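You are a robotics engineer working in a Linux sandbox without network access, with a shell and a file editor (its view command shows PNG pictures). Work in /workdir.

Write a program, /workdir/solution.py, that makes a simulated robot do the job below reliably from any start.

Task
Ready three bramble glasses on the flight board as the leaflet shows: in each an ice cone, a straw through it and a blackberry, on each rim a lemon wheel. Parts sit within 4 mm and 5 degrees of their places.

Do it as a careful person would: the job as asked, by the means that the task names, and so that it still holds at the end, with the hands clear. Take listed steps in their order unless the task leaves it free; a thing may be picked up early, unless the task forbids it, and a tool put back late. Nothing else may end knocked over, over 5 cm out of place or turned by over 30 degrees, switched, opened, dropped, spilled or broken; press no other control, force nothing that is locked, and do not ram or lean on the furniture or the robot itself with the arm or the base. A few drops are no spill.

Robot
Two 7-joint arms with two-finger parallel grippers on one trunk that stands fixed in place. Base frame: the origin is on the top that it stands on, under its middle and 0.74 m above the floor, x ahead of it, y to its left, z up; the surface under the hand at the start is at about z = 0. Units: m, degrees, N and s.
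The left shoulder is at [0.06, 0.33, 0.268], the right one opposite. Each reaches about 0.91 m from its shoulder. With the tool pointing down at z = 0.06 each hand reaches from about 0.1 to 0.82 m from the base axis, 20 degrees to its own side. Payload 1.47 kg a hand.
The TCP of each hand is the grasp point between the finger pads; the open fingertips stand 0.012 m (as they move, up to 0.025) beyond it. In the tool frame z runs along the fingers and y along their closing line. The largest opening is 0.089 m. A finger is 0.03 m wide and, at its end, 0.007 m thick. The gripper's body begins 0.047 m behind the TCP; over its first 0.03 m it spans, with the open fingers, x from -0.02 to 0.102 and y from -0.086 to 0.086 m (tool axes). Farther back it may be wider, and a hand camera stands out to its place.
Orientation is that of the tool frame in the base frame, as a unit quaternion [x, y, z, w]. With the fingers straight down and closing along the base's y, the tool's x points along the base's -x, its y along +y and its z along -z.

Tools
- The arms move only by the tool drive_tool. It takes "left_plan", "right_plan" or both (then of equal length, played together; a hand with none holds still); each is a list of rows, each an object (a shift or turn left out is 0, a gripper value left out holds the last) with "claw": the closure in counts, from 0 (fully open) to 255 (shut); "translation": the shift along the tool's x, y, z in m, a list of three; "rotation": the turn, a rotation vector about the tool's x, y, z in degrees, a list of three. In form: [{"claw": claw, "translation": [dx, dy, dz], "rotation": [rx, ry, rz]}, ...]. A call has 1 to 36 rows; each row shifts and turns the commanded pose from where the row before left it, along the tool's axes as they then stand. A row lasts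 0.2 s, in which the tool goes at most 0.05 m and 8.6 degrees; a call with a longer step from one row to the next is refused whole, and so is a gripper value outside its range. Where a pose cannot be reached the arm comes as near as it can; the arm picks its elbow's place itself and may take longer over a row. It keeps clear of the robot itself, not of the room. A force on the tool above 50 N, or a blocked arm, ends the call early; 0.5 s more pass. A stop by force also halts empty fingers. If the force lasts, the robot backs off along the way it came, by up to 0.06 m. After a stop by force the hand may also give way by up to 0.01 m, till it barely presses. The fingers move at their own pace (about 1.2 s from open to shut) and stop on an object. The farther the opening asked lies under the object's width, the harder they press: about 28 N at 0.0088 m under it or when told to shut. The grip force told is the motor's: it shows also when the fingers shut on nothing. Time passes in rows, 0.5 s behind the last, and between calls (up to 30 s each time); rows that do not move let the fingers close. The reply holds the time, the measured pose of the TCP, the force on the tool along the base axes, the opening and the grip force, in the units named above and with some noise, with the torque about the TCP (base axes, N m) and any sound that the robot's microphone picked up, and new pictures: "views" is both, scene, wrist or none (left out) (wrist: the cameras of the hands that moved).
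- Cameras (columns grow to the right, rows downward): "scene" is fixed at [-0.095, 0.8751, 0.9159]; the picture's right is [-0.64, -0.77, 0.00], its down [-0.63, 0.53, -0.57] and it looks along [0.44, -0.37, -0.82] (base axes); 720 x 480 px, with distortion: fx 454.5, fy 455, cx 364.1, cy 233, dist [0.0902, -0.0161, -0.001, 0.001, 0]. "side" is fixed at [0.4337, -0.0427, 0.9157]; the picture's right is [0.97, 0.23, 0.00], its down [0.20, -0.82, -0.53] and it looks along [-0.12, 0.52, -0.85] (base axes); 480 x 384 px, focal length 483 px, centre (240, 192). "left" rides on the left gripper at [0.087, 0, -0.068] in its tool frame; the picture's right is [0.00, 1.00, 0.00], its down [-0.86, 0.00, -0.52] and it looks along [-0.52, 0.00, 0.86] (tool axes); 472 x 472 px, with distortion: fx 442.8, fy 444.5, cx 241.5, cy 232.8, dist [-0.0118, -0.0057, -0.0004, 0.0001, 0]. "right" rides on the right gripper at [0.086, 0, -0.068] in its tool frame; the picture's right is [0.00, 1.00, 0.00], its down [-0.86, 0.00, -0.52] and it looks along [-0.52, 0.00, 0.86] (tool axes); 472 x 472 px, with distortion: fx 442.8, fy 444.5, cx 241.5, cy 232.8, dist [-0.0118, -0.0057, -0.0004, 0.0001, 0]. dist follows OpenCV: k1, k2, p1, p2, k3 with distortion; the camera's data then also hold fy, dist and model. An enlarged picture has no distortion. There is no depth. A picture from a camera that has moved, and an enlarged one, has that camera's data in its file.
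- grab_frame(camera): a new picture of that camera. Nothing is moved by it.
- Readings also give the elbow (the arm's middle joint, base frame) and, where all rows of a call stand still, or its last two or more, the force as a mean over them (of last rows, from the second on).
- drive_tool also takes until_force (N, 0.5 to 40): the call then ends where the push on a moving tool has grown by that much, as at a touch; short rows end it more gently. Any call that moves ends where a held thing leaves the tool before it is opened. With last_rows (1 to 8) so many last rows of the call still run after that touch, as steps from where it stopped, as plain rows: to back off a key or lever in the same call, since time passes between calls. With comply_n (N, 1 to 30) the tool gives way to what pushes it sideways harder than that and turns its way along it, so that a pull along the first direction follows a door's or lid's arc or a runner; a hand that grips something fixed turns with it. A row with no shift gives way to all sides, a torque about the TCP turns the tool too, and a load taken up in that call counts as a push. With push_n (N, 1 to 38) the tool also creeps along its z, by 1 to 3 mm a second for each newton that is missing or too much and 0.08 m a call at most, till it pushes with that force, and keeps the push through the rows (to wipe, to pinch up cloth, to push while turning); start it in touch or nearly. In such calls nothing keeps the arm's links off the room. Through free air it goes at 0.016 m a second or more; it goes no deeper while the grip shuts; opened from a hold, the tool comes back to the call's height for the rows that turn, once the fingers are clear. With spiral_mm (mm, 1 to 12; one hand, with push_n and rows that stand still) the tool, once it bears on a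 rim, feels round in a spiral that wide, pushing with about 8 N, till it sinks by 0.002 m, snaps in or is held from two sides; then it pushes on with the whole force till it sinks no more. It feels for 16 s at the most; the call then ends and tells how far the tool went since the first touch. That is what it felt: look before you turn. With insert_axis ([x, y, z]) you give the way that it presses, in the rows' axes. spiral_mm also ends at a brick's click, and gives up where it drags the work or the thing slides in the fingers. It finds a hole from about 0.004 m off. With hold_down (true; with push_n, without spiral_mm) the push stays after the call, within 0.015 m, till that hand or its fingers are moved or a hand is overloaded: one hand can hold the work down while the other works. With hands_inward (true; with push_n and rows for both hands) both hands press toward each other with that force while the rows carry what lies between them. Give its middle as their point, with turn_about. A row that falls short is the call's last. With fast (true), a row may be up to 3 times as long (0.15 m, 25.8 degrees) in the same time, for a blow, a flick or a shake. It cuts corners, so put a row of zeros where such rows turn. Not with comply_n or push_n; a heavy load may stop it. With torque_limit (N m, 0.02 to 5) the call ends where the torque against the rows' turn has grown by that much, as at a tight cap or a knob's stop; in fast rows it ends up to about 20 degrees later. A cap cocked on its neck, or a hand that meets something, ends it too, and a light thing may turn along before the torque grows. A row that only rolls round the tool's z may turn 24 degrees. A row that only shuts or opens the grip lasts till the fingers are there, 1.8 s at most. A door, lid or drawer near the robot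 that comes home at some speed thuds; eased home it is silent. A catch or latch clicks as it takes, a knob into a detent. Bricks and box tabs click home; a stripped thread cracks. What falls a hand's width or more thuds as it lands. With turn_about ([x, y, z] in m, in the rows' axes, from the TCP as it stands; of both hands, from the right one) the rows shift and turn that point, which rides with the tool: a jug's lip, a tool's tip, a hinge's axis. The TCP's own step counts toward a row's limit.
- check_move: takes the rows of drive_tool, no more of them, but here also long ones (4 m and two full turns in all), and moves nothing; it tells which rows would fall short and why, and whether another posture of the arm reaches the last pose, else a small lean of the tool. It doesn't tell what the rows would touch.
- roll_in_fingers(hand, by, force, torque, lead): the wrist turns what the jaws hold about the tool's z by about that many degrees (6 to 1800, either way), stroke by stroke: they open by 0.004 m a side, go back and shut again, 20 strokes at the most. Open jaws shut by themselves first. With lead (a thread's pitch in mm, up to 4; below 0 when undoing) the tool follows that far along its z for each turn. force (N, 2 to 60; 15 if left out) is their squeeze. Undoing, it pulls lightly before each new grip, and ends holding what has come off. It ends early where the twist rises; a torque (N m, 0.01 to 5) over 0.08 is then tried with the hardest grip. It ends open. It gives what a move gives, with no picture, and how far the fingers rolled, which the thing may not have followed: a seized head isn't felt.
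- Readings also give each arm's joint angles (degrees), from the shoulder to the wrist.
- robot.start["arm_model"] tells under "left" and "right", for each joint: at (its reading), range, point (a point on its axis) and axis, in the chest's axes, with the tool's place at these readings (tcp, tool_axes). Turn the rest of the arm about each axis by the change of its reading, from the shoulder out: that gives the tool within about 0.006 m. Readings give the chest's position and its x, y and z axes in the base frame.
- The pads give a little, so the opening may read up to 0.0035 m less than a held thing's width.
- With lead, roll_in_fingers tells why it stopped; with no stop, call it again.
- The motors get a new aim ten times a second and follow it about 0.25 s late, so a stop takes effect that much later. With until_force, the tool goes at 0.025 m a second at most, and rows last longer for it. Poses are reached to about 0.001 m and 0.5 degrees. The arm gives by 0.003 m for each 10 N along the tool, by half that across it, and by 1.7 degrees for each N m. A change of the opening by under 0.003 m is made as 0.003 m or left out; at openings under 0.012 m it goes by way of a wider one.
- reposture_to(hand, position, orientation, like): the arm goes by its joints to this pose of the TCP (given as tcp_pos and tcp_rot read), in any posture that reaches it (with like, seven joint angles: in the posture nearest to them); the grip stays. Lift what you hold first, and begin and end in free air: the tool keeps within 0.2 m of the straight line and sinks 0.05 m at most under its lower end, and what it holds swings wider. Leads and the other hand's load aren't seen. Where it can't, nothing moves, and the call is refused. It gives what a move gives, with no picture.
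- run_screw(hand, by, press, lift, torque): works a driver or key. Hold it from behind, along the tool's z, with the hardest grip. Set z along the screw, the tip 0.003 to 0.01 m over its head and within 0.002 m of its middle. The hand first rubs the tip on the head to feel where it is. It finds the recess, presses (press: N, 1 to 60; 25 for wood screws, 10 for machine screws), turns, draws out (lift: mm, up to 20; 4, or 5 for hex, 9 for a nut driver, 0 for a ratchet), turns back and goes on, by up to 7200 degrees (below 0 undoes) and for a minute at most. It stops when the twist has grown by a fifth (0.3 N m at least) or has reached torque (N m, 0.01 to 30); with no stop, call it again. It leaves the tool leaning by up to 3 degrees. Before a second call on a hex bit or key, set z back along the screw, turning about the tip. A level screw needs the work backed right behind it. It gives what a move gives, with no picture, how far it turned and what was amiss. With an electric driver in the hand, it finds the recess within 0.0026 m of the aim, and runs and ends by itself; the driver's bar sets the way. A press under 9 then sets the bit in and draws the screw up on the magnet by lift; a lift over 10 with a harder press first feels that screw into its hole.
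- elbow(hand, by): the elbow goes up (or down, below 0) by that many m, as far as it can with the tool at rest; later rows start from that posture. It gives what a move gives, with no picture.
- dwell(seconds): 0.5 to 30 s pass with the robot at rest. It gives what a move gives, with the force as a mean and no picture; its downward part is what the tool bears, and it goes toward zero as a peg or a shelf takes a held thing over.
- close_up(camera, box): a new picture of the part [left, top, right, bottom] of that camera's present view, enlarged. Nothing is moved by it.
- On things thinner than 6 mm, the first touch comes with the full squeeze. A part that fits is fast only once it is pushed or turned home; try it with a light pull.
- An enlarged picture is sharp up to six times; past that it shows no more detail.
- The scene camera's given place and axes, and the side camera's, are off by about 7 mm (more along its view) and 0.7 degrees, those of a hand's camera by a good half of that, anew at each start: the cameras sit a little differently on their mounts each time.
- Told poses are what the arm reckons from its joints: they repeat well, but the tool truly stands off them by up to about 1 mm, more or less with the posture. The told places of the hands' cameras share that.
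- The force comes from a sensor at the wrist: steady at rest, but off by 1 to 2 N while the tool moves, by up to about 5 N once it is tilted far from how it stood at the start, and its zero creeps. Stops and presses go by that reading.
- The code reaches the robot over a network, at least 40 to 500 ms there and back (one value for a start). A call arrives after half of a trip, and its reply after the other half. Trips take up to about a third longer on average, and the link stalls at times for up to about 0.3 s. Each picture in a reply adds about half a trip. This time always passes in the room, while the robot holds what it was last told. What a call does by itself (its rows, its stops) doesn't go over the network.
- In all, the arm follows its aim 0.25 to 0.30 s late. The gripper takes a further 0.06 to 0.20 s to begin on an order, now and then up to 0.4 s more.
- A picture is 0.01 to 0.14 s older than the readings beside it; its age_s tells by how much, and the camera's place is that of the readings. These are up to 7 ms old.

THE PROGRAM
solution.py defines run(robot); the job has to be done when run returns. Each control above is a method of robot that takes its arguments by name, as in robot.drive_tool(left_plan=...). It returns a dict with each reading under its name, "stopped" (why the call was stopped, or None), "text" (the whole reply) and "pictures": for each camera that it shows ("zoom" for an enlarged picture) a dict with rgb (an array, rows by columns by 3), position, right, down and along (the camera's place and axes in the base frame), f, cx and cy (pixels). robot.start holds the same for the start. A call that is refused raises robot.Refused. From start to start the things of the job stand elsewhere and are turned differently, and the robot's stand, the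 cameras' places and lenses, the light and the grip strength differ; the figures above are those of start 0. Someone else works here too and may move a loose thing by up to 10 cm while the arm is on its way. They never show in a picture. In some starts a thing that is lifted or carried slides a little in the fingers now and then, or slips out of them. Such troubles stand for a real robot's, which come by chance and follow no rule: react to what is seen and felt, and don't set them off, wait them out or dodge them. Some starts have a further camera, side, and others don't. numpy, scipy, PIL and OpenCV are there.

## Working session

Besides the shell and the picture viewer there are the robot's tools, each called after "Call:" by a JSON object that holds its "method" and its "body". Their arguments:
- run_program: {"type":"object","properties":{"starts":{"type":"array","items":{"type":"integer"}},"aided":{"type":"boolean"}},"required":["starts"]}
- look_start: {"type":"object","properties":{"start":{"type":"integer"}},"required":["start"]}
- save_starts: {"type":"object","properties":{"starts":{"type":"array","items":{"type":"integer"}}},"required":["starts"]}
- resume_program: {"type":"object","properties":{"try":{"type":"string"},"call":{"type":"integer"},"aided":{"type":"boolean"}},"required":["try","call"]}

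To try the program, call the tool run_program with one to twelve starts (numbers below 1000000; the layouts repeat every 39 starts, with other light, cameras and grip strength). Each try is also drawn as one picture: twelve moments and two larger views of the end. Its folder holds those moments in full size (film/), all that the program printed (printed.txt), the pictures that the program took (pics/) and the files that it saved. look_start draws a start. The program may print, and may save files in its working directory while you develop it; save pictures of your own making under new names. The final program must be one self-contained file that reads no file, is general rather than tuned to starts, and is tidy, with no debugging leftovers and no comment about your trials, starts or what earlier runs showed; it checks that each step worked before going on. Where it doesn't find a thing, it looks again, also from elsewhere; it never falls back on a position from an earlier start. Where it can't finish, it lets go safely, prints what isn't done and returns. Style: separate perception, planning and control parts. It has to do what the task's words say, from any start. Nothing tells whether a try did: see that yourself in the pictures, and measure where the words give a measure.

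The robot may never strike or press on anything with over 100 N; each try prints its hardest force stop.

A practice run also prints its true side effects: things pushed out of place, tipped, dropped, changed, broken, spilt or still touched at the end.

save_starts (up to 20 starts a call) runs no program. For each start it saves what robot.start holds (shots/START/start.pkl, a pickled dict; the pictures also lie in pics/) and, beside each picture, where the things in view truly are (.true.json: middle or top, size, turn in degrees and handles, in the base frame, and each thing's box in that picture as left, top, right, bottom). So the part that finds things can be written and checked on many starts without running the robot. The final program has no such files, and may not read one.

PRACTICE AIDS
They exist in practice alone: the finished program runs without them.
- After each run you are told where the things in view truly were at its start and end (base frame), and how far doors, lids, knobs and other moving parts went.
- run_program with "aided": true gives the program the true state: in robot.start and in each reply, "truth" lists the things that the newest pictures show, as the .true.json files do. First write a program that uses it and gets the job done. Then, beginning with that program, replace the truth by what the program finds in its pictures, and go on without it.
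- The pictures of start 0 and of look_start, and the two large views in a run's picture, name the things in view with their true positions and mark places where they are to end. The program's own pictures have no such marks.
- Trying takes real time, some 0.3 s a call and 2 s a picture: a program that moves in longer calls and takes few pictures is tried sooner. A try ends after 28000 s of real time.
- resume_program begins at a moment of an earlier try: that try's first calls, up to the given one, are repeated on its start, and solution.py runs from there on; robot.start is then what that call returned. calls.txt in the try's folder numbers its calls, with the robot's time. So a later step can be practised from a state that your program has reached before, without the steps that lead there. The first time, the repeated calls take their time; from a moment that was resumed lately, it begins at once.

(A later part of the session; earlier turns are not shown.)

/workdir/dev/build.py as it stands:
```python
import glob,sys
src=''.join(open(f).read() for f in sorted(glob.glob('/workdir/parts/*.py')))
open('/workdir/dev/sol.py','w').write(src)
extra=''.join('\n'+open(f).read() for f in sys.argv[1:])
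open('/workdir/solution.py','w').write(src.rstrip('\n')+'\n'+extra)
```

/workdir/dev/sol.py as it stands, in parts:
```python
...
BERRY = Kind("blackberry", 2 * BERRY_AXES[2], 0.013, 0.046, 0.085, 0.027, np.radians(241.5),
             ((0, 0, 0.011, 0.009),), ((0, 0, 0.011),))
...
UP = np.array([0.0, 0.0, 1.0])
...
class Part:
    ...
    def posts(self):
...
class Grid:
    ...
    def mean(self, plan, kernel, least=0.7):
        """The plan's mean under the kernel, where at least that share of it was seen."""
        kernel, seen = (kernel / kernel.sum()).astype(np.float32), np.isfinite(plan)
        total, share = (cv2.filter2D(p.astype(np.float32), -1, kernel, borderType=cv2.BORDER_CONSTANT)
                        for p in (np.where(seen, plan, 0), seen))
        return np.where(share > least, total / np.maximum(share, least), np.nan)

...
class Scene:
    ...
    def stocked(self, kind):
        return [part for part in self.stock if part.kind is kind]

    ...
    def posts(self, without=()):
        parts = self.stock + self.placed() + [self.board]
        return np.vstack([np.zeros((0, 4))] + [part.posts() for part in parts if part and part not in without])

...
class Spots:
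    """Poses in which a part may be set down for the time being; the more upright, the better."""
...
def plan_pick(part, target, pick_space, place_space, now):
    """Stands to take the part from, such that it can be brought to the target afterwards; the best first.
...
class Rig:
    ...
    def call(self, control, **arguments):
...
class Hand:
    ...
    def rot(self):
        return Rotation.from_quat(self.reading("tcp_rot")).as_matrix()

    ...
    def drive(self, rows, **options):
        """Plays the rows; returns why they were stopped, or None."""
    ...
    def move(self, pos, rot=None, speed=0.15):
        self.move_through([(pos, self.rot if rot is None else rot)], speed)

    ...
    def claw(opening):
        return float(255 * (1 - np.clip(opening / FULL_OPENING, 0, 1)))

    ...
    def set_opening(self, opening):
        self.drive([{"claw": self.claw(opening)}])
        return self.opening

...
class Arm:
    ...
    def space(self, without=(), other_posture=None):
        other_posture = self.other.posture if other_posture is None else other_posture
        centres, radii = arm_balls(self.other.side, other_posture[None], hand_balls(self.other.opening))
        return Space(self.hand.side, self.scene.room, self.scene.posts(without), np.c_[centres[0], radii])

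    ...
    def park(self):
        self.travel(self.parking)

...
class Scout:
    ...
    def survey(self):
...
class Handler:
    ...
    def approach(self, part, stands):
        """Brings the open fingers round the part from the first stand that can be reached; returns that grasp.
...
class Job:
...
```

```bash
cd /workdir && cat parts/00_head.py parts/35_handling.py; cat dev/berrytest.py; cat dev/debug.py
```

```text
"""Readies three bramble glasses on the flight board, in the order that the leaflet shows.

Parts of this file: measures, geometry, perception, planning, control, and the job itself.
Lengths are in m, angles in rad unless a name says otherwise; places are in the base frame.
"""
import copy
from collections import Counter
from contextlib import suppress
from dataclasses import dataclass, field, replace
from functools import cached_property
from itertools import product

import cv2
import numpy as np
from scipy import ndimage
from scipy.optimize import least_squares
from scipy.spatial import ConvexHull
from scipy.spatial.transform import Rotation


# ======================================================================================
# Measures of the parts, and their places according to the leaflet
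# ======================================================================================

BOARD_LENGTH, BOARD_WIDTH, BOARD_TOP = 0.33, 0.11, 0.018
SEAT_PITCH, SEAT_RADIUS, SEAT_FLOOR = 0.11, 0.0372, 0.011
GLASS_HEIGHT, RIM_RADIUS, LIP_RADIUS = 0.096, 0.0396, 0.0012
CONE_HEIGHT, CONE_FOOT_RADIUS, CONE_TOP_RADIUS = 0.1, 0.028, 0.0108
CONE_TAPER, CONE_FLAT = (CONE_FOOT_RADIUS - CONE_TOP_RADIUS) / CONE_HEIGHT, np.radians(30)     # it has twelve flats
FUNNEL_RADIUS, FUNNEL_DEPTH, CONE_BORE = 0.0062, 0.005, 0.004
STRAW_LENGTH, STRAW_RADIUS, STRAW_BORE = 0.16, 0.003, 0.0024
WHEEL_RADIUS, WHEEL_THICKNESS = 0.021, 0.007
BERRY_AXES, BERRY_LOOK = np.array([0.011, 0.0095, 0.009]), 0.945      # its knobbly outline looks that much smaller

RIM_HEIGHT = SEAT_FLOOR + GLASS_HEIGHT      # of a seated glass
WEDGE_RATIO = 5.1       # a berry between cone and glass sinks this many times as far as the cone moves away
CONE_LEAD = 0.0029      # a cone is first set this far toward the berry's side
GLASS_LAG = 0.0008      # the straw stays behind when that cone is drawn back; the glass makes up for half of it
TOLERANCE, ANGLE_TOLERANCE = 0.004, np.radians(5)


@dataclass(frozen=True, eq=False)
class Kind:
    """A kind of part. Its own z is up when it stands; the origin is its middle."""
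    name: str
    height: float
    stock_height: float     # of its middle, where it is laid out
    pitch: float            # between neighbours in their holder
    final_height: float     # of its middle, when it is in place
    offset: float           # of its place from the glass's axis
    bearing: float          # of its place, from the board's long axis
    posts: tuple            # upright cylinders that cover it: x, y, radius, top
    balls: tuple            # balls that cover it: x, z, radius


BOARD = Kind("flight board", BOARD_TOP, 0.009, 0.0, 0.009, 0.0, 0.0,
             tuple((x, 0, BOARD_WIDTH / 2, BOARD_TOP / 2) for x in np.linspace(-0.112, 0.112, 9))
             + tuple((x * (BOARD_LENGTH / 2 - inset), y * (BOARD_WIDTH / 2 - inset), inset + 0.002, BOARD_TOP / 2)
                     for x, y, inset in product((-1, 1), (-1, 1), (0.008, 0.024))), ())
GLASS = Kind("glass", GLASS_HEIGHT, 0.048, 0.14, 0.059, 0.0, 0.0, ((0, 0, 0.041, 0.048),),
             ((0, -0.026, 0.043), (0, 0.026, 0.046)))
CONE = Kind("ice cone", CONE_HEIGHT, 0.054, 0.09, 0.076, 0.0, 0.0,
            ((0, 0, 0.0125, 0.05), (0, 0, 0.0155, 0.04), (0, 0, 0.021, 0.022), (0, 0, 0.029, -0.01)),
            ((0, -0.037, 0.031), (0, 0, 0.024), (0, 0.035, 0.017)))
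STRAW = Kind("straw", STRAW_LENGTH, 0.088, 0.045, 0.106, 0.0, 0.0, ((0, 0, 0.004, 0.08),),
             tuple((0, z, 0.005) for z in np.arange(-0.077, 0.08, 0.014)))
WHEEL = Kind("lemon wheel", 2 * WHEEL_RADIUS, 0.032, 0.045, 0.105, RIM_RADIUS, np.radians(34.4),
             tuple((x, 0, 0.005, 0.021 if abs(x) < 0.01 else 0.015) for x in (-0.017, -0.008, 0, 0.008, 0.017)),
             ((0, 0, 0.021),))
BERRY = Kind("blackberry", 2 * BERRY_AXES[2], 0.013, 0.046, 0.085, 0.027, np.radians(241.5),
             ((0, 0, 0.011, 0.009),), ((0, 0, 0.011),))
KINDS = (GLASS, CONE, STRAW, WHEEL, BERRY)      # in the leaflet's order
RESTS_ON = {GLASS: (), CONE: (GLASS,), STRAW: (GLASS, CONE), WHEEL: (GLASS,), BERRY: (GLASS, CONE)}


# ======================================================================================
# Planning: how the parts are gripped, where they are let go, and where the camera stands
# ======================================================================================

@dataclass(frozen=True)
class Grip:
    """How the fingers take a kind of part."""
    height: float       # of the point that the pads cover, in the part's frame
    bite: float         # how far the fingertips reach past that point
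    wide: float         # the opening on the way in
    asks: tuple         # the openings to ask for, one after the other, till the squeeze is enough
    squeeze: float      # in N
    holds: tuple        # the least and the greatest opening at which the fingers rest on the part
    loose: float        # the opening that lets go
    rises: tuple        # over the pick, from where the hand looks at the part: first and last
    descents: tuple     # over the place, likewise
    leans: tuple        # in degrees, the preferred one first
    aside: float = 0.0  # leaning fingers shift by this times the lean's sine, to keep their lower corners high


GRIPS = {
    GLASS: Grip(0.032, 0.012, FULL_OPENING, (0.07,), 10, (0.075, 0.084), FULL_OPENING, (0.11, 0.04), (0.11, 0.015),
                (0, -15, -30, 15, -42, 30)),
    CONE: Grip(0.040, 0.013, 0.05, (0.0,), 10, (0.022, 0.036), 0.036, (0.11, 0.035), (0.1, 0.012),
               (0, -15, 15, -30, 30)),
    STRAW: Grip(0.065, 0.015, 0.026, (0.0052, 0.0045, 0.0045, 0.0045), 2, (0.005, 0.0075), 0.016, (0.085, 0.04),
                (0.135, 0.108), (0, 15, -15)),
    WHEEL: Grip(0.0055, 0.0, 0.024, (0.007,) + (0.0063,) * 6, 1.2, (0.0064, 0.009), 0.014, (0.09, 0.028), (0.06, 0.028),
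                (0, -15, 15, -30, 30, 45, -45)),
    BERRY: Grip(0.0, 0.004, 0.036, (), 0.72, (0.0165, 0.0229), 0.026, (0.09, 0.028), (0.06, 0.012),
                (-15, 15, -30, 30, -45, 45, 0), aside=0.014),
}
STEEP_LEANS = (40, 30, -55, -70, -90, 90, -105, 105, 70, -120, 120)
LYING_GRIPS = {
    **GRIPS,
    GLASS: replace(GRIPS[GLASS], height=0.026, bite=0.006, holds=(0.071, 0.084), leans=STEEP_LEANS),
    CONE: replace(GRIPS[CONE], height=0.025, bite=0.008, wide=0.06, holds=(0.022, 0.048), loose=0.054,
                  leans=STEEP_LEANS),
    STRAW: replace(GRIPS[STRAW], height=0.06, bite=0.012,
                   leans=(0, -15, 15, -35, -50, -60, -70, 30, 45, -90, 90, -110)),
    WHEEL: Grip(0.0, 0.0015, 0.0575, (), 1.0, (0.039, 0.0445), 0.052, (0.09, 0.028), (), (35, 40, 30), aside=-0.0223),
}   # a lying wheel is taken by its rind, between the fingers' lower corners
WHEEL_ROLLS = np.radians(sorted(range(-165, 181, 15), key=abs))
CONE_TIP = Grip(0.046, 0.0015, 0.029, (0.018,), 5, (0.02, 0.027), 0.029, (0.085, 0.015), (),
                (0, -15, 15, -30, 30, -45, 45))


def grip_of(part):
    return (LYING_GRIPS if part.lying else GRIPS)[part.kind]


def grasp_of(grip, turn, lean):
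    """The tool's pose in the part's frame."""
    rot = tool_axes(turn, lean)
    offset = [-grip.aside * np.sin(lean), 0, grip.bite - fingertip_reach(np.mean(grip.holds))]
    return Pose(grip.height * UP + rot @ offset, rot)


def stand_over(tool, rise, cost=0.0, note=None):
    """The stand from which the tool comes straight down to this pose."""
    return Stand(tool.rot, [tool.pos + rise * UP, tool.pos], cost, note=note)


def like_turns(kind):
    """Turns about its own z after which a part of this kind is the same as before."""
    step = {WHEEL: np.pi, BERRY: np.pi, CONE: CONE_FLAT}.get(kind, np.radians(15))
    return step * np.arange(round(2 * np.pi / step))


def cone_lead(yaw):
    return CONE_LEAD * heading(yaw + BERRY.bearing + CONE_FLAT / 2)


@dataclass
class Target:
    """Where a part is to go: in the glass with this axis, the leaflet's long axis lying at the bearing `yaw`."""
    kind: Kind
    axis: np.ndarray
    yaw: float

    def poses(self):
        """A berry slides to the middle of the cone's flat that it falls on, so one flat is to face its place."""
        kind, direction = self.kind, self.yaw + (BERRY if self.kind is CONE else self.kind).bearing
        pos = at_height(self.axis, kind.final_height) + kind.offset * heading(direction)
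        if kind is BERRY:
            return [Pose(pos, rot_z(direction + turn) @ rot_x(roll))       # it rolls as it falls, so any roll will do
                    for roll in np.radians([0, -15, 15, -30, 30, -45, 45, -60, 60]) for turn in (np.pi / 2, -np.pi / 2)]
        return [standing(pos, direction + turn) for turn in like_turns(kind)]

    def release(self, pose, grasp):
        """The tool's pose at which the part is let go.

        The fingers do not fit between cone and glass: they come as low as they can, and a berry drops the last bit."""
        tool = pose @ grasp
        if self.kind is not BERRY:
            return tool
        grip, margin = GRIPS[BERRY], 0.002
        outline = ([(x, 0) for x in np.linspace(-0.015, 0.015, 13)]
                   + [(x, back) for x in (-0.015, 0.015) for back in np.linspace(0, 0.02, 11)])
        points = tool.apply([[x, side * y, fingertip_reach(grip.holds[1]) - back] for x, back in outline
                             for y in (grip.holds[1] / 2 - 0.001, grip.loose / 2 + 0.008) for side in (-1, 1)])
        radii, cone_radii = (np.linalg.norm((points - axis)[:, :2], axis=1)
                             for axis in (self.axis, self.axis + cone_lead(self.yaw)))
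        flank = np.interp(cone_radii - margin, [CONE_TOP_RADIUS, CONE_FOOT_RADIUS],
                          CONE.final_height + CONE_SOLID[[-1, 0], 2])
        floor = np.where(radii > RIM_RADIUS - LIP_RADIUS - margin, RIM_HEIGHT + margin, flank)
        return tool.shifted((floor - points[:, 2]).max() * UP)

    def stands(self, grasp):
        stands = []
        for pose in self.poses():
            if (pose @ grasp).rot[2, 2] < (-0.3 if self.kind is STRAW else -0.6):
                tool = self.release(pose, grasp)
                drop = tool.pos[2] - (pose @ grasp).pos[2]
                cost = 500 * max(drop - 0.027, 0) + 4 * max(tool.rot[2, 0] - 0.1, 0) * (self.kind is STRAW)
                stands.append(stand_over(tool, GRIPS[self.kind].descents[0], cost, pose))
        return stands


@dataclass
class Spots:
    """Poses in which a part may be set down for the time being; the more upright, the better."""
    kind: Kind
    poses: list

    def stands(self, grasp):
        tools = [pose @ grasp for pose in self.poses]
        return [stand_over(tool, GRIPS[self.kind].rises[0], 2 * pose.tilt, pose)
                for pose, tool in zip(self.poses, tools) if tool.rot[2, 2] < -0.3 and abs(tool.rot[2, 1]) < 0.2]


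def upright_grasps(part, in_passing=False):
    """For each lean of the fingers, the grasps that the part's symmetry allows.

    A berry is taken by its ends; if it is only to be set down elsewhere, any way will do."""
    grip, turns = GRIPS[part.kind], like_turns(part.kind) + np.pi / 2 * (part.kind is BERRY)
    leans = grip.leans
    if part.kind is BERRY and in_passing:
        turns, leans = like_turns(GLASS), leans + (60, -60)
    return [[grasp_of(grip, turn, lean) for turn in turns] for lean in np.radians(leans)]


def fallen_grasps(part):
    """Grasps from the side of the part's top, with the closing line level and the fingertips just clear of the ground.

    A wheel can be gripped from any side, and then be rolled upright step by step.
    A long part that is gripped squarely can only be laid elsewhere, and is taken by its middle for that."""
    kind, grip, grasps = part.kind, grip_of(part), []
    ground = part.pose.apply(SOLIDS[kind])[:, 2].min() + 0.0008
    corners = [[x, 0, fingertip_reach(np.mean(grip.holds))] for x in (-0.015, 0.015)]
    if kind is WHEEL:
        rolls, leans, turn = WHEEL_ROLLS, grip.leans if part.lying else [0], np.pi / 2 * part.lying
    else:
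        rolls, leans, turn = [0.0], grip.leans, bearing(part.pose.rot[2])
    for roll, lean, side in product(rolls, np.radians(leans), (0, np.pi)):
        how = replace(grip, height=0.0) if abs(lean) > 1.3 else grip
        tool = Pose(part.pos, part.pose.rot @ rot_y(roll)) @ grasp_of(how, turn + side, lean)
        if tool.rot[2, 2] < -0.45 and (abs(tool.rot[2, 1]) < 0.15 or not part.lying):
            grasps.append([part.pose.inverse() @ tool.shifted(max(ground - tool.apply(corners)[:, 2].min(), 0) * UP)])
    return grasps


def pick_stands(part, grasps):
    return [stand_over(part.pose @ grasp, GRIPS[part.kind].rises[0], note=grasp) for grasp in grasps]


def plan_pick(part, target, pick_space, place_space, now):
    """Stands to take the part from, such that it can be brought to the target afterwards; the best first.

    After a miss, another one comes first."""
    grip, options = grip_of(part), []
    choices = upright_grasps(part, isinstance(target, Spots)) if part.upright else fallen_grasps(part)
    for rank, grasps in enumerate(choices):
        penalty = 0.2 * rank
        if len(options) > part.misses and options[0].cost < penalty + 1.2:
            break
        picks = best_stands(pick_space, pick_stands(part, grasps), hand_balls(grip.wide), now)
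        if not picks:
            continue
        places = best_stands(place_space, target.stands(picks[0].note), hand_balls(grip.loose), picks[0].posture, 1)
        options += [replace(pick, cost=pick.cost + place.cost + penalty) for pick in picks for place in places]
        options.sort(key=lambda stand: stand.cost)
    first = part.misses % max(len(options), 1)
    return options[first:] + options[:first]


def plan_feel(cone, space, now):
    """Stands from which the hand can grip a cone and turn to and fro round it; upright fingers feel it best."""
    balls = hand_balls(GRIPS[CONE].wide)
    balls = np.vstack([np.c_[balls[:, :3] @ rot_z(turn * CONE_FLAT), balls[:, 3]] for turn in (-0.4, 0.4)])
    stands = [replace(stand, cost=10 * stand.note.rot[2, 0] ** 2)
              for grasps in upright_grasps(cone) for stand in pick_stands(cone, grasps)]
    return best_stands(space, stands, balls, now)


def cone_tip_stands(cone, direction):
    """Stands to pinch a cone's top from, round its straw, with the jaws closing along this bearing."""
    frame = standing(at_height(cone.pos, CONE.final_height), direction)
    return [stand_over(frame @ grasp_of(CONE_TIP, turn, lean), CONE_TIP.rises[0], 0.3 * rank)
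            for turn in (np.pi / 2, -np.pi / 2) for rank, lean in enumerate(np.radians(CONE_TIP.leans))]


def plan_parking(space, now, busy):
    """Stands that keep an arm high, near its shoulder, and as far as can be from the space over the busy places."""
    side, hand, outward = space.side, hand_balls(FULL_OPENING), np.sign(SHOULDER[space.side][1])
    tools = [Pose(SHOULDER[side] + radius * heading(angle) + rise * UP, tool_axes(angle + turn))
             for angle in outward * np.radians([75, 50, 25, 10, 0]) for radius in (0.3, 0.24)
             for rise in (0.1, 0.2) for turn in np.arange(4) * np.pi / 2]
    q = np.concatenate([postures(side, tool.pos, tool.rot)[::3] for tool in tools])
    gap = space.gap(q, hand)
    q, gap = q[gap > 0], gap[gap > 0]
    centres, radii = arm_balls(side, q, hand)
    leeway = np.mean([np.minimum(post_gaps(centres, radii, np.array([[*place[:2], 0, 0.55]])), 0.3)
                      for place in busy], 0)
    cost = awkwardness(side, q, now) + tightness(gap) - 15 * leeway
    return [Stand(None, [], posture=q[k]) for k in np.argsort(cost)[:40:5]]


def look_stands(point, distances, slants, turns, toward=None):
    """Stands from which the camera looks at the point, standing off the vertical by `slants` toward `turns`."""
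    stands = []
    for (rank, distance), slant, turn in product(enumerate(distances), slants, turns):
        rot = tool_axes(turn, slant - CAMERA_SLANT)
        along = rot @ [-np.sin(CAMERA_SLANT), 0, np.cos(CAMERA_SLANT)]
        cost = 0.5 * rank + 2 * abs(slant - slants[0]) + (0 if toward is None else 2 - 2 * np.cos(turn - toward))
        stands.append(Stand(rot, [point - distance * along - rot @ CAMERA_IN_TOOL], cost))
    return stands


def run(robot):
    j=Job(robot); j.idle.arm.park(); w=j.worker; w.scout.survey(); hand,arm,H=w.hand,w.arm,w.handler; rng=np.random.default_rng(0)
    _so=Hand.set_opening; TR=[]
    def so(s,o):
        r=_so(s,o)
        if r<.0245: TR.append('%.2f:%.1f'%(r*1000,s.squeeze))
        return r
    Hand.set_opening=so
    for trial in range(14):
        B=j.scene.stocked(BERRY)
        if not B: break
        b=B[0]; spots=Spots(BERRY,[b.pose]); P=j.scene.posts([b]); TR.clear()
        try:
            H.take(b,spots,(P,P)); F=[hand.squeeze]; home=hand.posture; p0=hand.pos
            line='%d %s | lean %.0f'%(trial,' '.join(TR),np.degrees(np.arcsin(-hand.rot[2,0])))
            for k in range(6):
                pos=np.array([rng.uniform(.15,.3),j.scene.board.pos[1]+rng.uniform(-.1,.2),.3])
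                st=[Stand(tool_axes(t,rng.uniform(-.7,.7)),[pos]) for t in rng.uniform(0,6.3,4)]
                b.pose=hand.pose@H.held
                try: arm.go_to_best(st,load=b)
                except NoWay: continue
                F.append(hand.squeeze)
                if hand.squeeze<.25:
                    H.sight_load(hand.view())
            print(line,np.round(F,1).tolist()); H.put_back()
        except Dropped:
            print(line,np.round(F,1).tolist(),'DROPPED'); H.load=None; hand.set_opening(.036)
        except Setback as e:
            print(trial,'setback',e); H.load=None; hand.set_opening(.036); hand.move(hand.pos+.08*UP); j.scene.forget(b)

import pickle, sys, time, traceback
np.set_printoptions(precision=1,suppress=True,linewidth=200)
LOG=open('log.txt','w'); REC=[]; G={'n':0,'truth':[],'clock':0}
NAMES={'serving glass':GLASS,'ice cone':CONE,'purple straw':STRAW,'lemon wheel':WHEEL,'garnish blackberry':BERRY,'flight board':BOARD}
def say(*a): print('%4d'%G['n'],*a,file=LOG,flush=True)
def mm(v): return np.round(np.asarray(v,float)*1000,1)
def caller(k=2):
    f=sys._getframe(k); out=[]
    while f and len(out)<3:
        if f.f_code.co_name not in ('measured','sight','go_to_best','wrapped','<lambda>','<listcomp>','<genexpr>','traced'): out.append(f.f_code.co_name)
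        f=f.f_back
    return out
_call=Rig.call
def call(self,control,**a):
    try: r=_call(self,control,**a)
    except Refusal as e: say('   refusal',control,str(e)[:90],caller()); raise
    except Dropped: G['n']+=1; say('   DROPPED',control,self.reply['stopped'][:40],mm(self.reply[G['job'].worker.hand.side+'_tcp_pos'])); raise
    G['n']+=1; G['clock']=r.get('clock',G['clock'])
    if 'truth' in r and control=='grab_frame': G['truth']=r['truth']
    heard=[l for l in r['text'].split('\n') if 'heard' in l]
    if heard or (r['stopped'] and 'asked' not in r['stopped'] and 'it sank' not in r['stopped']): say('   !!',control,r['stopped'],heard,mm(self.reply[G['job'].worker.hand.side+'_tcp_pos']))
    if control=='check_move' and 'fall short' in r['text']: say('   short:',r['text'][:160].replace('\n',' '))
    return r
Rig.call=call
_view=Hand.view
def view(self):
    v=_view(self); v.truth=G['truth']; v.index=len(REC)
    REC.append(dict(side=self.side,n=G['n'],tag='/'.join(caller()),truth=v.truth,tool=(v.tool.pos,v.tool.rot),opening=v.opening,cam={k:x for k,x in self.rig.reply['pictures'][self.side].items() if k!='rgb'},q=self.posture,mount=self.camera.mount,wood=self.camera.wood,fits=[]))
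    return v
Hand.view=view
def err(kind,pose,truth):
    c=[t for t in truth if NAMES.get(t['name']) is kind]
    if not c: return ''
    t=min(c,key=lambda t:np.linalg.norm(t['centre']-pose.pos))
    return 'ERR %s tilt %d'%(mm(pose.pos-t['centre']),t['tilt'])+(' yaw %.0f'%np.degrees(wrap(pose.yaw-np.radians(t['yaw']),np.pi)) if kind in(WHEEL,BERRY,BOARD) else '')
def trace_fit(name):
    f=globals()[name]
    def traced(part,views,*a,**k):
        fit=f(part,views,*a,**k); who=caller()[0]; V=views if isinstance(views,list) else [views]
        if who not in ('plain_in_all','calibrate','find_standing','find_fallen','fit_fallen') and V:
            REC[V[-1].index]['fits'].append((name,part.kind.name,(part.pose.pos,part.pose.rot),(fit.pose.pos,fit.pose.rot),fit.quality))
            say('  v%d %s %s %s q %.2f sh %.2f%s moved %s tilt %.1f'%(V[-1].index,who,name[4:],part.kind.name,fit.quality,fit.shown,'' if fit.confirms(part.kind) else ' UNCONFIRMED',mm(fit.pose.pos-part.pos),np.degrees(fit.pose.tilt)),err(part.kind,fit.pose,V[-1].truth))
        return fit
    globals()[name]=traced
for name in [n for n in list(globals()) if n.startswith('fit_') and n!='fit_outline']: trace_fit(name)
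def trace(cls,name,after=None,before=None):
    if not hasattr(cls,name): return
    f=getattr(cls,name)
    def wrapped(self,*a,**k):
        if before: say(*before(self,*a,**k))
        try: r=f(self,*a,**k)
        except Setback as e: say('  SETBACK in',name,type(e).__name__,e); raise
        if after: say(*after(self,r,*a,**k))
        return r
    setattr(cls,name,wrapped)
_next=Job.next_step
def next_step(self):
    r=_next(self)
    if r and r!=G.get('step'): say('==',r[0].name,r[1].index,'t=%d'%G['clock'])
    G['step']=r; return r
Job.next_step=next_step
trace(Job,'review',before=lambda s:('== review t=%d'%G['clock'],))
trace(Scout,'examine',after=lambda s,r,p:('  EXAMINED',r,mm(p.pos),'tilt %.0f'%np.degrees(p.pose.tilt),'lying' if p.lying else ''))
trace(Handler,'set_down',after=lambda s,r,sp:('  SETDOWN',mm(s.scene.stock[-1].pos),'tilt %.0f'%np.degrees(s.scene.stock[-1].pose.tilt)))
_jrun=Job.run
def jrun(self):
    try: _jrun(self)
    except Exception: say('Error',traceback.format_exc()); print(traceback.format_exc()[-600:]); raise
Job.run=jrun
for name in ('take','put','insert'): trace(Handler,name)
trace(Job,'check'); trace(Job,'bring')
trace(Handler,'shift_cone',before=lambda s,st,a,d,e=None:('  SHIFT',mm(d*heading(a)),'back' if d<0 else '','again' if e else '','skews',mm(s.skews)))
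trace(Hand,'settle_finely',after=lambda s,r,p,rot,d:('  fine %.2f'%(s.tip_error(p,rot)@d*1000),mm(s.tip_error(p,rot))))
trace(Scout,'inspect',after=lambda s,r,st,kinds:('  MISFIT',*['%s %s %.0f'%(k.name,mm(s.scene.misfit(st.parts[k],st)[0]),np.degrees(s.scene.misfit(st.parts[k],st)[1])) for k in kinds],'UNSEEN '+str([p.kind.name for p in r]) if r else ''))
trace(Scout,'find_board_again',after=lambda s,r:('board again',mm(s.scene.board.pos)))
def lost(s,r,k,*a,**kw):
    T={}
    for r in REC[-6:]:
        for t in r['truth']:
            if NAMES.get(t['name']) is k: T[tuple(t['centre'])]=t
    return ('TRUE',k.name,['%s %d'%(mm(t['centre']).round().astype(int),t['tilt']) for t in T.values()])
trace(Job,'search',after=lost)
trace(Scout,'look_round_board',after=lambda s,r:('ORIENT',s.hand.side,mm(s.hand.camera.mount)))
trace(Arm,'park',after=lambda s,r:('park',s.hand.side,mm(s.hand.pos)))
_flat=flat_of
def flat_of(t,w,l):
    r=_flat(t,w,l); say('  flat %.1f lean %.0f'%(np.degrees(r),np.degrees(l)),np.round(w*1000,2).tolist()); return r
trace(Worker,'effort',after=lambda s,r,p,*a:('  eff',s.hand.side,'%.1f'%r) if caller(3)[0] in ('assign',) else ('',))
trace(Job,'garnish_effort',after=lambda s,r,d:('effort %.1f %.1f'%(d,r),))
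trace(Scout,'take_stock',after=lambda s,r,k,*a,**kw:('stock',k.name,[mm(p.pos).round().tolist() for p in s.scene.stocked(k)]))
trace(Scout,'survey',after=lambda s,r:('room %.2f %.2f %.2f'%(s.room.wall_y,s.room.back_x,s.room.clutter_y),'mount',mm(s.hand.camera.mount)))
trace(Hand,'close_on',after=lambda s,r,*a:('  closed %.1f mm %.1f N lean %.0f'%(s.opening*1000,s.squeeze,np.degrees(np.arcsin(-s.rot[2,0]))),))
trace(Hand,'close_gently',after=lambda s,r,*a:('  closed %.1f mm %.1f N lean %.0f t=%d'%(s.opening*1000,s.squeeze,np.degrees(np.arcsin(-s.rot[2,0])),G['clock']),))
trace(Hand,'bearing_side',after=lambda s,r,*a:('  side',(r*100).round(),'toolx',(s.rot[:,0]*100).round()))
trace(Hand,'move',after=lambda s,r,*a,**k:('   moved',mm(s.pos),s.reading('wrist_force'),mm(s.reading('moment'))) if caller(3)[0]=='bearing_side' else ('',))
trace(Hand,'feel_toward',after=lambda s,r,p,*a,**k:('  feel',r,mm(s.pos-p),s.reading('wrist_force'),'lean %.0f'%np.degrees(np.arcsin(-s.rot[2,0]))))
trace(Arm,'travel',after=lambda s,r,*a,**k:('  travel cost %.1f'%r.cost,caller(3)[0]) if r.cost>3 else ('',))
_say=say
def say(*a):
    if a!=('',): _say(*a)
_rep=Hand.reposture
def rep(self,q):
    a=self.posture
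    try: _rep(self,q)
    except Refusal: raise
    except Setback: say('  BLOCK from',np.degrees(a),'to',np.degrees(q),'at',np.degrees(self.posture)); raise
    if np.abs(self.posture-q).max()>.035: say('  OFFPOSTURE',np.degrees(q),'got',np.degrees(self.posture-q))
Hand.reposture=rep
_init=Job.__init__
def init(self,robot): _init(self,robot); G['job']=self
Job.__init__=init
_run=run
def run(robot):
    try: _run(robot)
    except Exception: say(traceback.format_exc()); print(traceback.format_exc()[-600:])
    finally:
        j=G['job']; say('UNDONE',j.undone()) if j.undone() else 0; pickle.dump(REC,open('rec.pkl','wb')); say('end t=%d cpu %d'%(G['clock'],time.process_time()))
        if j.scene.board: pickle.dump(dict(board=(j.scene.board.pos,j.scene.board.pose.yaw),direction=j.scene.direction),open('end.pkl','wb'))
        T={}
        for r in REC[-8:]:
            for t in r['truth']: T[t['name'],tuple(t['centre'])]=t
        b=[t for t in T.values() if t['name']=='flight board']
        if b and j.scene.board:
            b=b[0]; yaw=np.radians(b['yaw']); yaw+=np.pi*(np.cos(yaw-j.scene.board.pose.yaw-j.scene.direction)<0)
            for kind in KINDS:
                out=[]
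                for i in (-1,0,1):
                    f=Target(kind,b['centre']+i*SEAT_PITCH*heading(yaw),yaw).poses()[0]; c=[t for t in T.values() if NAMES.get(t['name']) is kind]
                    t=min(c,key=lambda t:np.linalg.norm(t['centre']-f.pos),default=None)
                    out.append('none' if t is None else '%s %d'%(mm(t['centre']-f.pos).round().astype(int),t['tilt'])+('/%.0f'%np.degrees(wrap(np.radians(t['yaw'])-f.yaw,np.pi)) if kind in(WHEEL,BERRY) else ''))
                say('FINAL',kind.name.ljust(12),*out)
_see=Scene.see_board
def see(s,p):
    b=s.board.pose; _see(s,p)
    if level_distance(b.pos,s.board.pos)>.001: say('  !! board moved',mm(s.board.pos-b.pos),np.degrees(s.board.pose.yaw-b.yaw).round(1))
Scene.see_board=see
```

```bash
cd /workdir && sed -n 290,485p parts/50_job.py
```

```text
        for turn in (np.arange(6) - 2.5) / 6 * CONE_FLAT:
            tool = Pose(cone.pos, rot_z(turn) @ cone.pose.rot) @ grasp
            hand.move(tool.pos, tool.rot)
            if not self.close(grip):
                raise Missing(CONE, cone)
            turns.append(turn + rotvec_of(hand.rot @ tool.rot.T)[2])
            widths.append(hand.opening + 2 * CONE_TAPER * (hand.pos[2] - tool.pos[2]))
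            hand.set_opening(grip.loose)
        flat = flat_of(np.array(turns), np.array(widths), np.arccos(-grasp.rot[2, 2]))
        cone.pose, cone.felt = Pose(cone.pos, rot_z(flat) @ cone.pose.rot), True
        hand.move(hand.pos + grip.rises[0] * UP, (cone.pose @ grasp).rot, 0.1)

    def take(self, part, target, obstacles):
        """Picks the part up in such a way that it can be brought to the target."""
        hand, kind, grip = self.hand, part.kind, grip_of(part)
        spaces = [replace(self.arm.space(), posts=posts) for posts in obstacles]
        if kind is CONE and part.upright and not part.felt:
            self.feel_flats(part, spaces[0])
        self.approach(part, plan_pick(part, target, *spaces, hand.posture))
        if not self.close(grip):
            raise Missing(kind, part)
        pose = part.pose
        if part.upright:
            view = hand.view().among(self.scene.hiding(part))
            fit = fit_gripped(part, view)
            pose = fit.pose if fit.confirms(kind) else pose
            if kind is CONE:
                self.learn_skew(part, view)
        self.scene.forget(part)
        self.load, self.grip, self.origin, self.held = part, grip, part.pose, hand.pose.inverse() @ pose
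        hand.move(hand.pos + grip.rises[0] * UP, speed=0.1)
        self.sight_load(hand.view())

    def put(self, station):
        """Puts the load in its place; returns the stand, noted with the tool's pose at the release.

        If the load slips out over that, it may well have fallen into place."""
        part, kind = self.load, self.load.kind
        stands = self.scene.target(kind, station).stands(self.held.inverse())
        stand = self.arm.go_to_best(stands, self.grip.loose, station.receivers(kind), part)

        def place():
            poses = self.scene.target(kind, station).poses()
            return min(poses, key=lambda pose: np.linalg.norm(pose.rot - stand.note.rot))

        def goal():
            return self.scene.target(kind, station).release(place(), self.held.inverse())

        with suppress(Dropped):
            self.insert(station.base(kind), goal)
        part.pose, station.parts[kind] = place(), part
        return replace(stand, note=self.let_go(self.grip.loose, 0.07))

    def insert(self, base, goal):
        """Brings the load down into or onto its base. `goal` gives the tool's pose there, by the newest measures."""
        hand, kind, descents = self.hand, self.load.kind, self.grip.descents
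        for trial in (0, 0.0015, -0.0015):
            view = hand.view()
            self.sight_load(view)
            self.sight(base, 0.0025, view)
            self.hover(goal(), descents[-1])
            view = hand.view()
            self.sight_load(view)
            if kind is not GLASS:
                self.sight(base, 0.001, view)
            if self.lower(goal().shifted(trial * grip_axes(view.tool)[0])):
                return
            hand.move(at_height(hand.pos, goal().pos[2] + descents[0]), speed=0.1)
        raise Setback(f"a {kind.name} does not go into its place")

    def lower(self, tool):
        """Lowers the load from just over its place till it rests; tells whether it has gone all the way."""
        hand, kind = self.hand, self.load.kind
        self.hover(tool, GRIPS[kind].descents[-1])
        if kind is GLASS:
            return self.seat_glass(tool)
        if kind is BERRY:
            hand.feel_toward(tool.pos + 0.001 * UP, 3, 0.015)
            if hand.pos[2] < tool.pos[2] + 0.004:
                hand.settle_finely(tool.pos, tool.rot, tool.rot[:, 1])
            return hand.pos[2] < tool.pos[2] + 0.004
        if not hand.feel_toward(tool.pos - 0.006 * UP, 3, 0.015) and kind is CONE:
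            return False
        if kind is CONE and hand.pos[2] < tool.pos[2] + 0.006:
            hand.settle_at(at_height(tool.pos, hand.pos[2] + 0.0003), tool.rot, 0.02)
        return hand.pos[2] < tool.pos[2] + 0.006

    def seat_glass(self, tool):
        """A carried glass hangs a little askew, so its foot may land on the seat's edge; then it is moved off that."""
        hand, aim, (along, across) = self.hand, tool.pos, grip_axes(tool)
        seated, step = aim[2] + 0.004, 0.0
        for _ in range(9):
            if not hand.feel_toward(aim - 0.006 * UP, 3, 0.015):
                break
            if hand.pos[2] < seated:
                return True
            seated = max(seated, hand.pos[2] - 0.005)
            side = hand.bearing_side(hand.pos[2] - BOARD_TOP)
            step = -np.sign(side @ along) * (0.0025 if step * (side @ along) <= 0 else 0.0014)
            aim = aim + step * along - 0.0008 * (side @ across) * across
            hand.move(at_height(aim, hand.pos[2]), speed=0.02)
        return False

    def let_go(self, opening, rise):
        """Opens the fingers and draws back; returns the tool's pose at the release."""
        self.hand.set_opening(opening)
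        self.load, released = None, self.hand.pose
        self.hand.move(released.pos + rise * UP, speed=0.1)
        return released

    def set_down(self, spots):
        """Stands the load on one of the spots, where it counts as stock again."""
        hand, part, grip = self.hand, self.load, self.grip
        part.pose = hand.pose @ self.held
        pose = self.arm.go_to_best(spots.stands(self.held.inverse()), grip.loose, load=part).note
        self.sight_load(hand.view())
        tool = pose @ self.held.inverse()
        self.hover(tool, grip.rises[-1])
        hand.feel_toward(tool.pos - 0.0015 * UP, 3)
        part.pose = pose
        self.scene.stock.append(part)
        self.let_go(grip.loose, grip.rises[0])

    def put_back(self):
        """Sets the load down where it came from, or else on the bare table."""
        try:
            self.set_down(Spots(self.load.kind, [self.origin]))
        except NoWay:
            self.set_down(self.scene.clearing(self.load))

    def abandon(self):
        """The last resort: lowers the load till it touches something, and lets go."""
        self.hand.feel_toward(at_height(self.hand.pos, 0.025), 3)
        self.let_go(self.grip.wide, 0.1)

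    def shift_glass(self, shift, earlier):
        """Takes a seated glass again just as it was let go from the earlier stand, and moves it by `shift`."""
        hand, grip, tool = self.hand, GRIPS[GLASS], earlier.note
        self.arm.travel([earlier])
        self.hover(tool, grip.rises[-1])
        if not hand.feel_toward(tool.pos, 3):
            hand.settle_at(tool.pos, tool.rot, 0.02)
            if self.close(grip):
                with suppress(Dropped):
                    hand.move(tool.pos + 0.0015 * UP, speed=0.02)
                    hand.settle_finely(tool.pos + 0.0015 * UP + shift, tool.rot, unit(shift))
                    hand.feel_toward(hand.pos - 0.004 * UP, 3, 0.015)
        return replace(earlier, note=self.let_go(grip.loose, 0.07))

    def shift_cone(self, station, direction, distance, earlier=None):
        """Pinches a cone's top with the jaws' middle off to one side, so that they draw it there; returns the stand.

        The arm repeats itself better than the camera measures, so a shift can go on from an earlier one's stand."""
        hand, cone, shift = self.hand, station.parts[CONE], distance * heading(direction)
        hand.set_opening(CONE_TIP.wide + 2 * abs(distance))
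        if earlier:
            stand, tool = self.arm.travel([earlier]), earlier.note.shifted(shift)
            self.hover(tool, CONE_TIP.rises[-1])
        else:
            close_by = [part for part in station.parts.values() if part.kind is not STRAW]
            stand = self.arm.go_to_best(cone_tip_stands(cone, direction), without=close_by)
            grasp = standing(cone.pos).inverse() @ Pose(stand.path[-1], stand.rot)
            self.hover(standing(cone.pos) @ grasp, CONE_TIP.rises[-1])
            view, glass = hand.view(), station.parts[GLASS]
            if not self.sight(cone, 0.001, view):       # the straw hides it; so it is reckoned from the glass
                before = glass.pos
                self.sight(glass, 0.001, view)
                cone.pose = cone.pose.shifted(glass.pos - before)
            tool = standing(cone.pos + shift - self.skew * stand.rot[:, 1]) @ grasp
        if not hand.feel_toward(tool.pos, 3):
            hand.settle_to_pinch(tool.pos, tool.rot)
            if self.close(CONE_TIP):
                self.learn_skew(cone, hand.view())
            tool = tool.shifted((hand.tip_error(tool.pos, tool.rot) @ tool.rot[:, 1]) * tool.rot[:, 1])
        self.let_go(CONE_TIP.loose, CONE_TIP.rises[0])
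        return replace(stand, note=tool)

    def learn_skew(self, cone, view):
        """The jaws centre what they hold, so a cone in them tells how far the camera's reckoning is off sideways."""
        fit = fit_gripped(cone, view)
        if fit.confirms(CONE):
            self.skews.append(view.tool.inverse().apply(fit.pose.apply(CONE_HEIGHT / 2 * UP))[1])

    @property
    def skew(self):
        return np.median(self.skews) if self.skews else 0.0


# ======================================================================================
# The job: its steps, their checks, and what is done after a setback
# ======================================================================================

CLOSE_ENOUGH = {GLASS: 0.0045, CONE: 0.002, STRAW: 0.0035, WHEEL: 0.003, BERRY: 0.002}


class Worker:
```

```bash
cd /workdir && cat dev/exp15.py; ls runs | tail -20; cat dev/l.sh dev/s.sh
```

```text
def run(robot):
    h = Hand(Rig(robot), "right")
    def readings(n):
        v = [h.squeeze]
        for _ in range(n):
            h.rig.call("dwell", seconds=0.5); v.append(h.squeeze)
        return "%.1f: %s mean %.2f F %s" % (h.opening * 1000, v, np.mean(v), h.reading("wrist_force"))
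    print(readings(12))
    step, wide, too_wide = 0.001, 0.0229 + 0.013, 0.0223
    for _ in range(25):
        h.drive([{"claw": h.claw(wide - 0.01 * (k % 2 == 0)), "translation": [0, 0, 0.0002 * (-1) ** k]} for k in range(6)])
        rests = np.array([h.set_opening(wide - less) for less in (0.001, 0.005, 0.009, 0.004)])
        phase = np.angle(np.exp(2j * np.pi * rests / step).mean()) / (2 * np.pi)
        aim = step * (np.floor(too_wide / step - 0.1 - phase) + phase)
        print("rests", (rests * 1000).round(1), "aim %.2f" % (aim * 1000), "z %.1f" % (h.pos[2] * 1000), end=" ")
        if aim > too_wide - 0.55 * step:
            try: h.set_opening(aim + 0.35 * step)
            except Dropped: print("DROPPED", readings(3)); return
            too_wide = aim
            print(readings(8), end="")
        print()
082_start111
082_start113
082_start114
082_start115
083_start117
083_start118
083_start119
083_start120
083_start121
083_start122
083_start123
083_start124
083_start125
083_start126
083_start127
083_start128
084_start127
085_start127
086_start127
087_start127
#!/bin/bash
# notable events only
for d in "$@"; do for r in /workdir/runs/$d*; do echo "## $(basename $r)"; python3 - $r/log.txt <<'P'
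import sys,re
out=''; cur=''; ev=[]
def flush():
    global out,ev
    if ev: out+='\n'+cur+' '+' '.join(ev[:7])+(' ...%d more'%(len(ev)-7) if len(ev)>7 else '')
    ev=[]
worst={}; last=''
for l in open(sys.argv[1]):
    n,l=l[:5].strip(),re.sub(r'\s+',' ',l[5:].strip()).replace('[ ','[').replace(' ]',']')
    if l.startswith('=='): flush(); cur=n+' '+re.sub(r' t=.*','',l[3:])+':'; mis=0
    elif l.startswith('FINAL'):
        flush()
        v=[[float(x) for x in m.split()] for m in re.findall(r'\[([^\]]*)\]',l)]
        bad=len(v)<3 or any(sum(x*x for x in a)**.5>3.2 for a in v) or ('berry' not in l and any(abs(int(x))>4 for m in re.findall(r'\] (\d+)/?(-?\d+)?',l) for x in m if x))
        if bad: out+='\n'+l
    elif l.startswith('end'): flush(); out+='\n'+l
    elif l.startswith('MISFIT'):
        mis+=1
        if mis>3 and "review" not in cur or 'UNSEEN' in l: ev.append('redo'+re.sub(r'MISFIT [a-z ]+','',l))
    elif re.match(r'SETBACK in (bring|check|insert|set_down|search)|SETDOWN|EXAMINED|!!|DROP|.*Error|UNDONE|board again|TRUE',l):
        if l!=last or True: ev.append('<'+n+' '+l.replace('SETBACK in ','').replace('Setback ','').replace('Missing ','').replace(' was not found',' n/f')[:110 if l.startswith('TRUE') else 60]+'>')
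        last=l
flush()
print(out.strip('\n'))
P
done; done
#!/bin/bash
# s.sh RUN FROM TO
awk -v a=$2 -v b=$3 '$1+0>=a && $1+0<=b' /workdir/runs/$1/log.txt | sed -E 's/ +/ /g; s/\[ /[/g; s/ \]/]/g; s/ tilt 0\.0//; s/ tilt 0$//; s/ sh 1\.00//; s/(sight_load|standing) //; s/ice cone/cone/; s/lemon wheel/wheel/; s/blackberry/berry/; s/UNCONFIRMED/UNC/' | cut -c1-${4:-130}
```

```bash
cd /workdir && cat > dev/exp16.py <<'E'

def run(robot):
    j=Job(robot); j.idle.arm.park(); w=j.worker; w.scout.survey(); hand,arm,H=w.hand,w.arm,w.handler
    out=open('log.txt','w')
    for b in list(j.scene.stocked(BERRY)):
        spots=Spots(BERRY,[b.pose]); P=j.scene.posts([b])
        try:
            sp=replace(arm.space(),posts=P)
            H.approach(b,plan_pick(b,spots,sp,sp,hand.posture))
        except Setback as e:
            print('setback',e,file=out); continue
        step,wide,too_wide=0.001,0.0229+0.013,0.0232; line='lean %.0f: '%np.degrees(np.arcsin(-hand.rot[2,0])); top=0
        for _ in range(70):
            rests=np.array([hand.set_opening(wide-less) for less in (0.001,0.005,0.009,0.004)])
            phase=np.angle(np.exp(2j*np.pi*rests/step).mean())/(2*np.pi)
            aim=step*(np.floor(too_wide/step-0.08-phase)+phase)
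            if aim>too_wide-0.33*step:
                try:
                    hand.set_opening(aim+0.35*step); v=[hand.squeeze]; o=[hand.opening]
                    for k in range(15):
                        hand.rig.call('dwell',seconds=.5); v.append(hand.squeeze); o.append(hand.opening)
                        if k==4 and np.mean(v)<.15: break
                except Dropped:
                    line+=' %.2f DROP'%(aim*1000); break
                too_wide=aim; line+=' | %.2f o%.2f F%.2f sd%.2f'%(aim*1000,np.mean(o)*1000,np.mean(v),np.std(v))+(' first %.1f'%v[0] if v[0]>1.6 else '')
                if np.max(v)>2.5 or (top>.5 and np.mean(v)<.2) or aim<.019: break
                top=max(top,np.mean(v))
            hand.drive([{"claw":hand.claw(wide-0.01*(k%2==0)),"translation":[0,0,0.0002*(-1)**k]} for k in range(6)])
        print(line,file=out,flush=True)
        with suppress(Setback): hand.set_opening(.036)
        hand.move(hand.pos+.09*UP)
E
python3 dev/build.py dev/exp16.py
```

```text
(no output)
```

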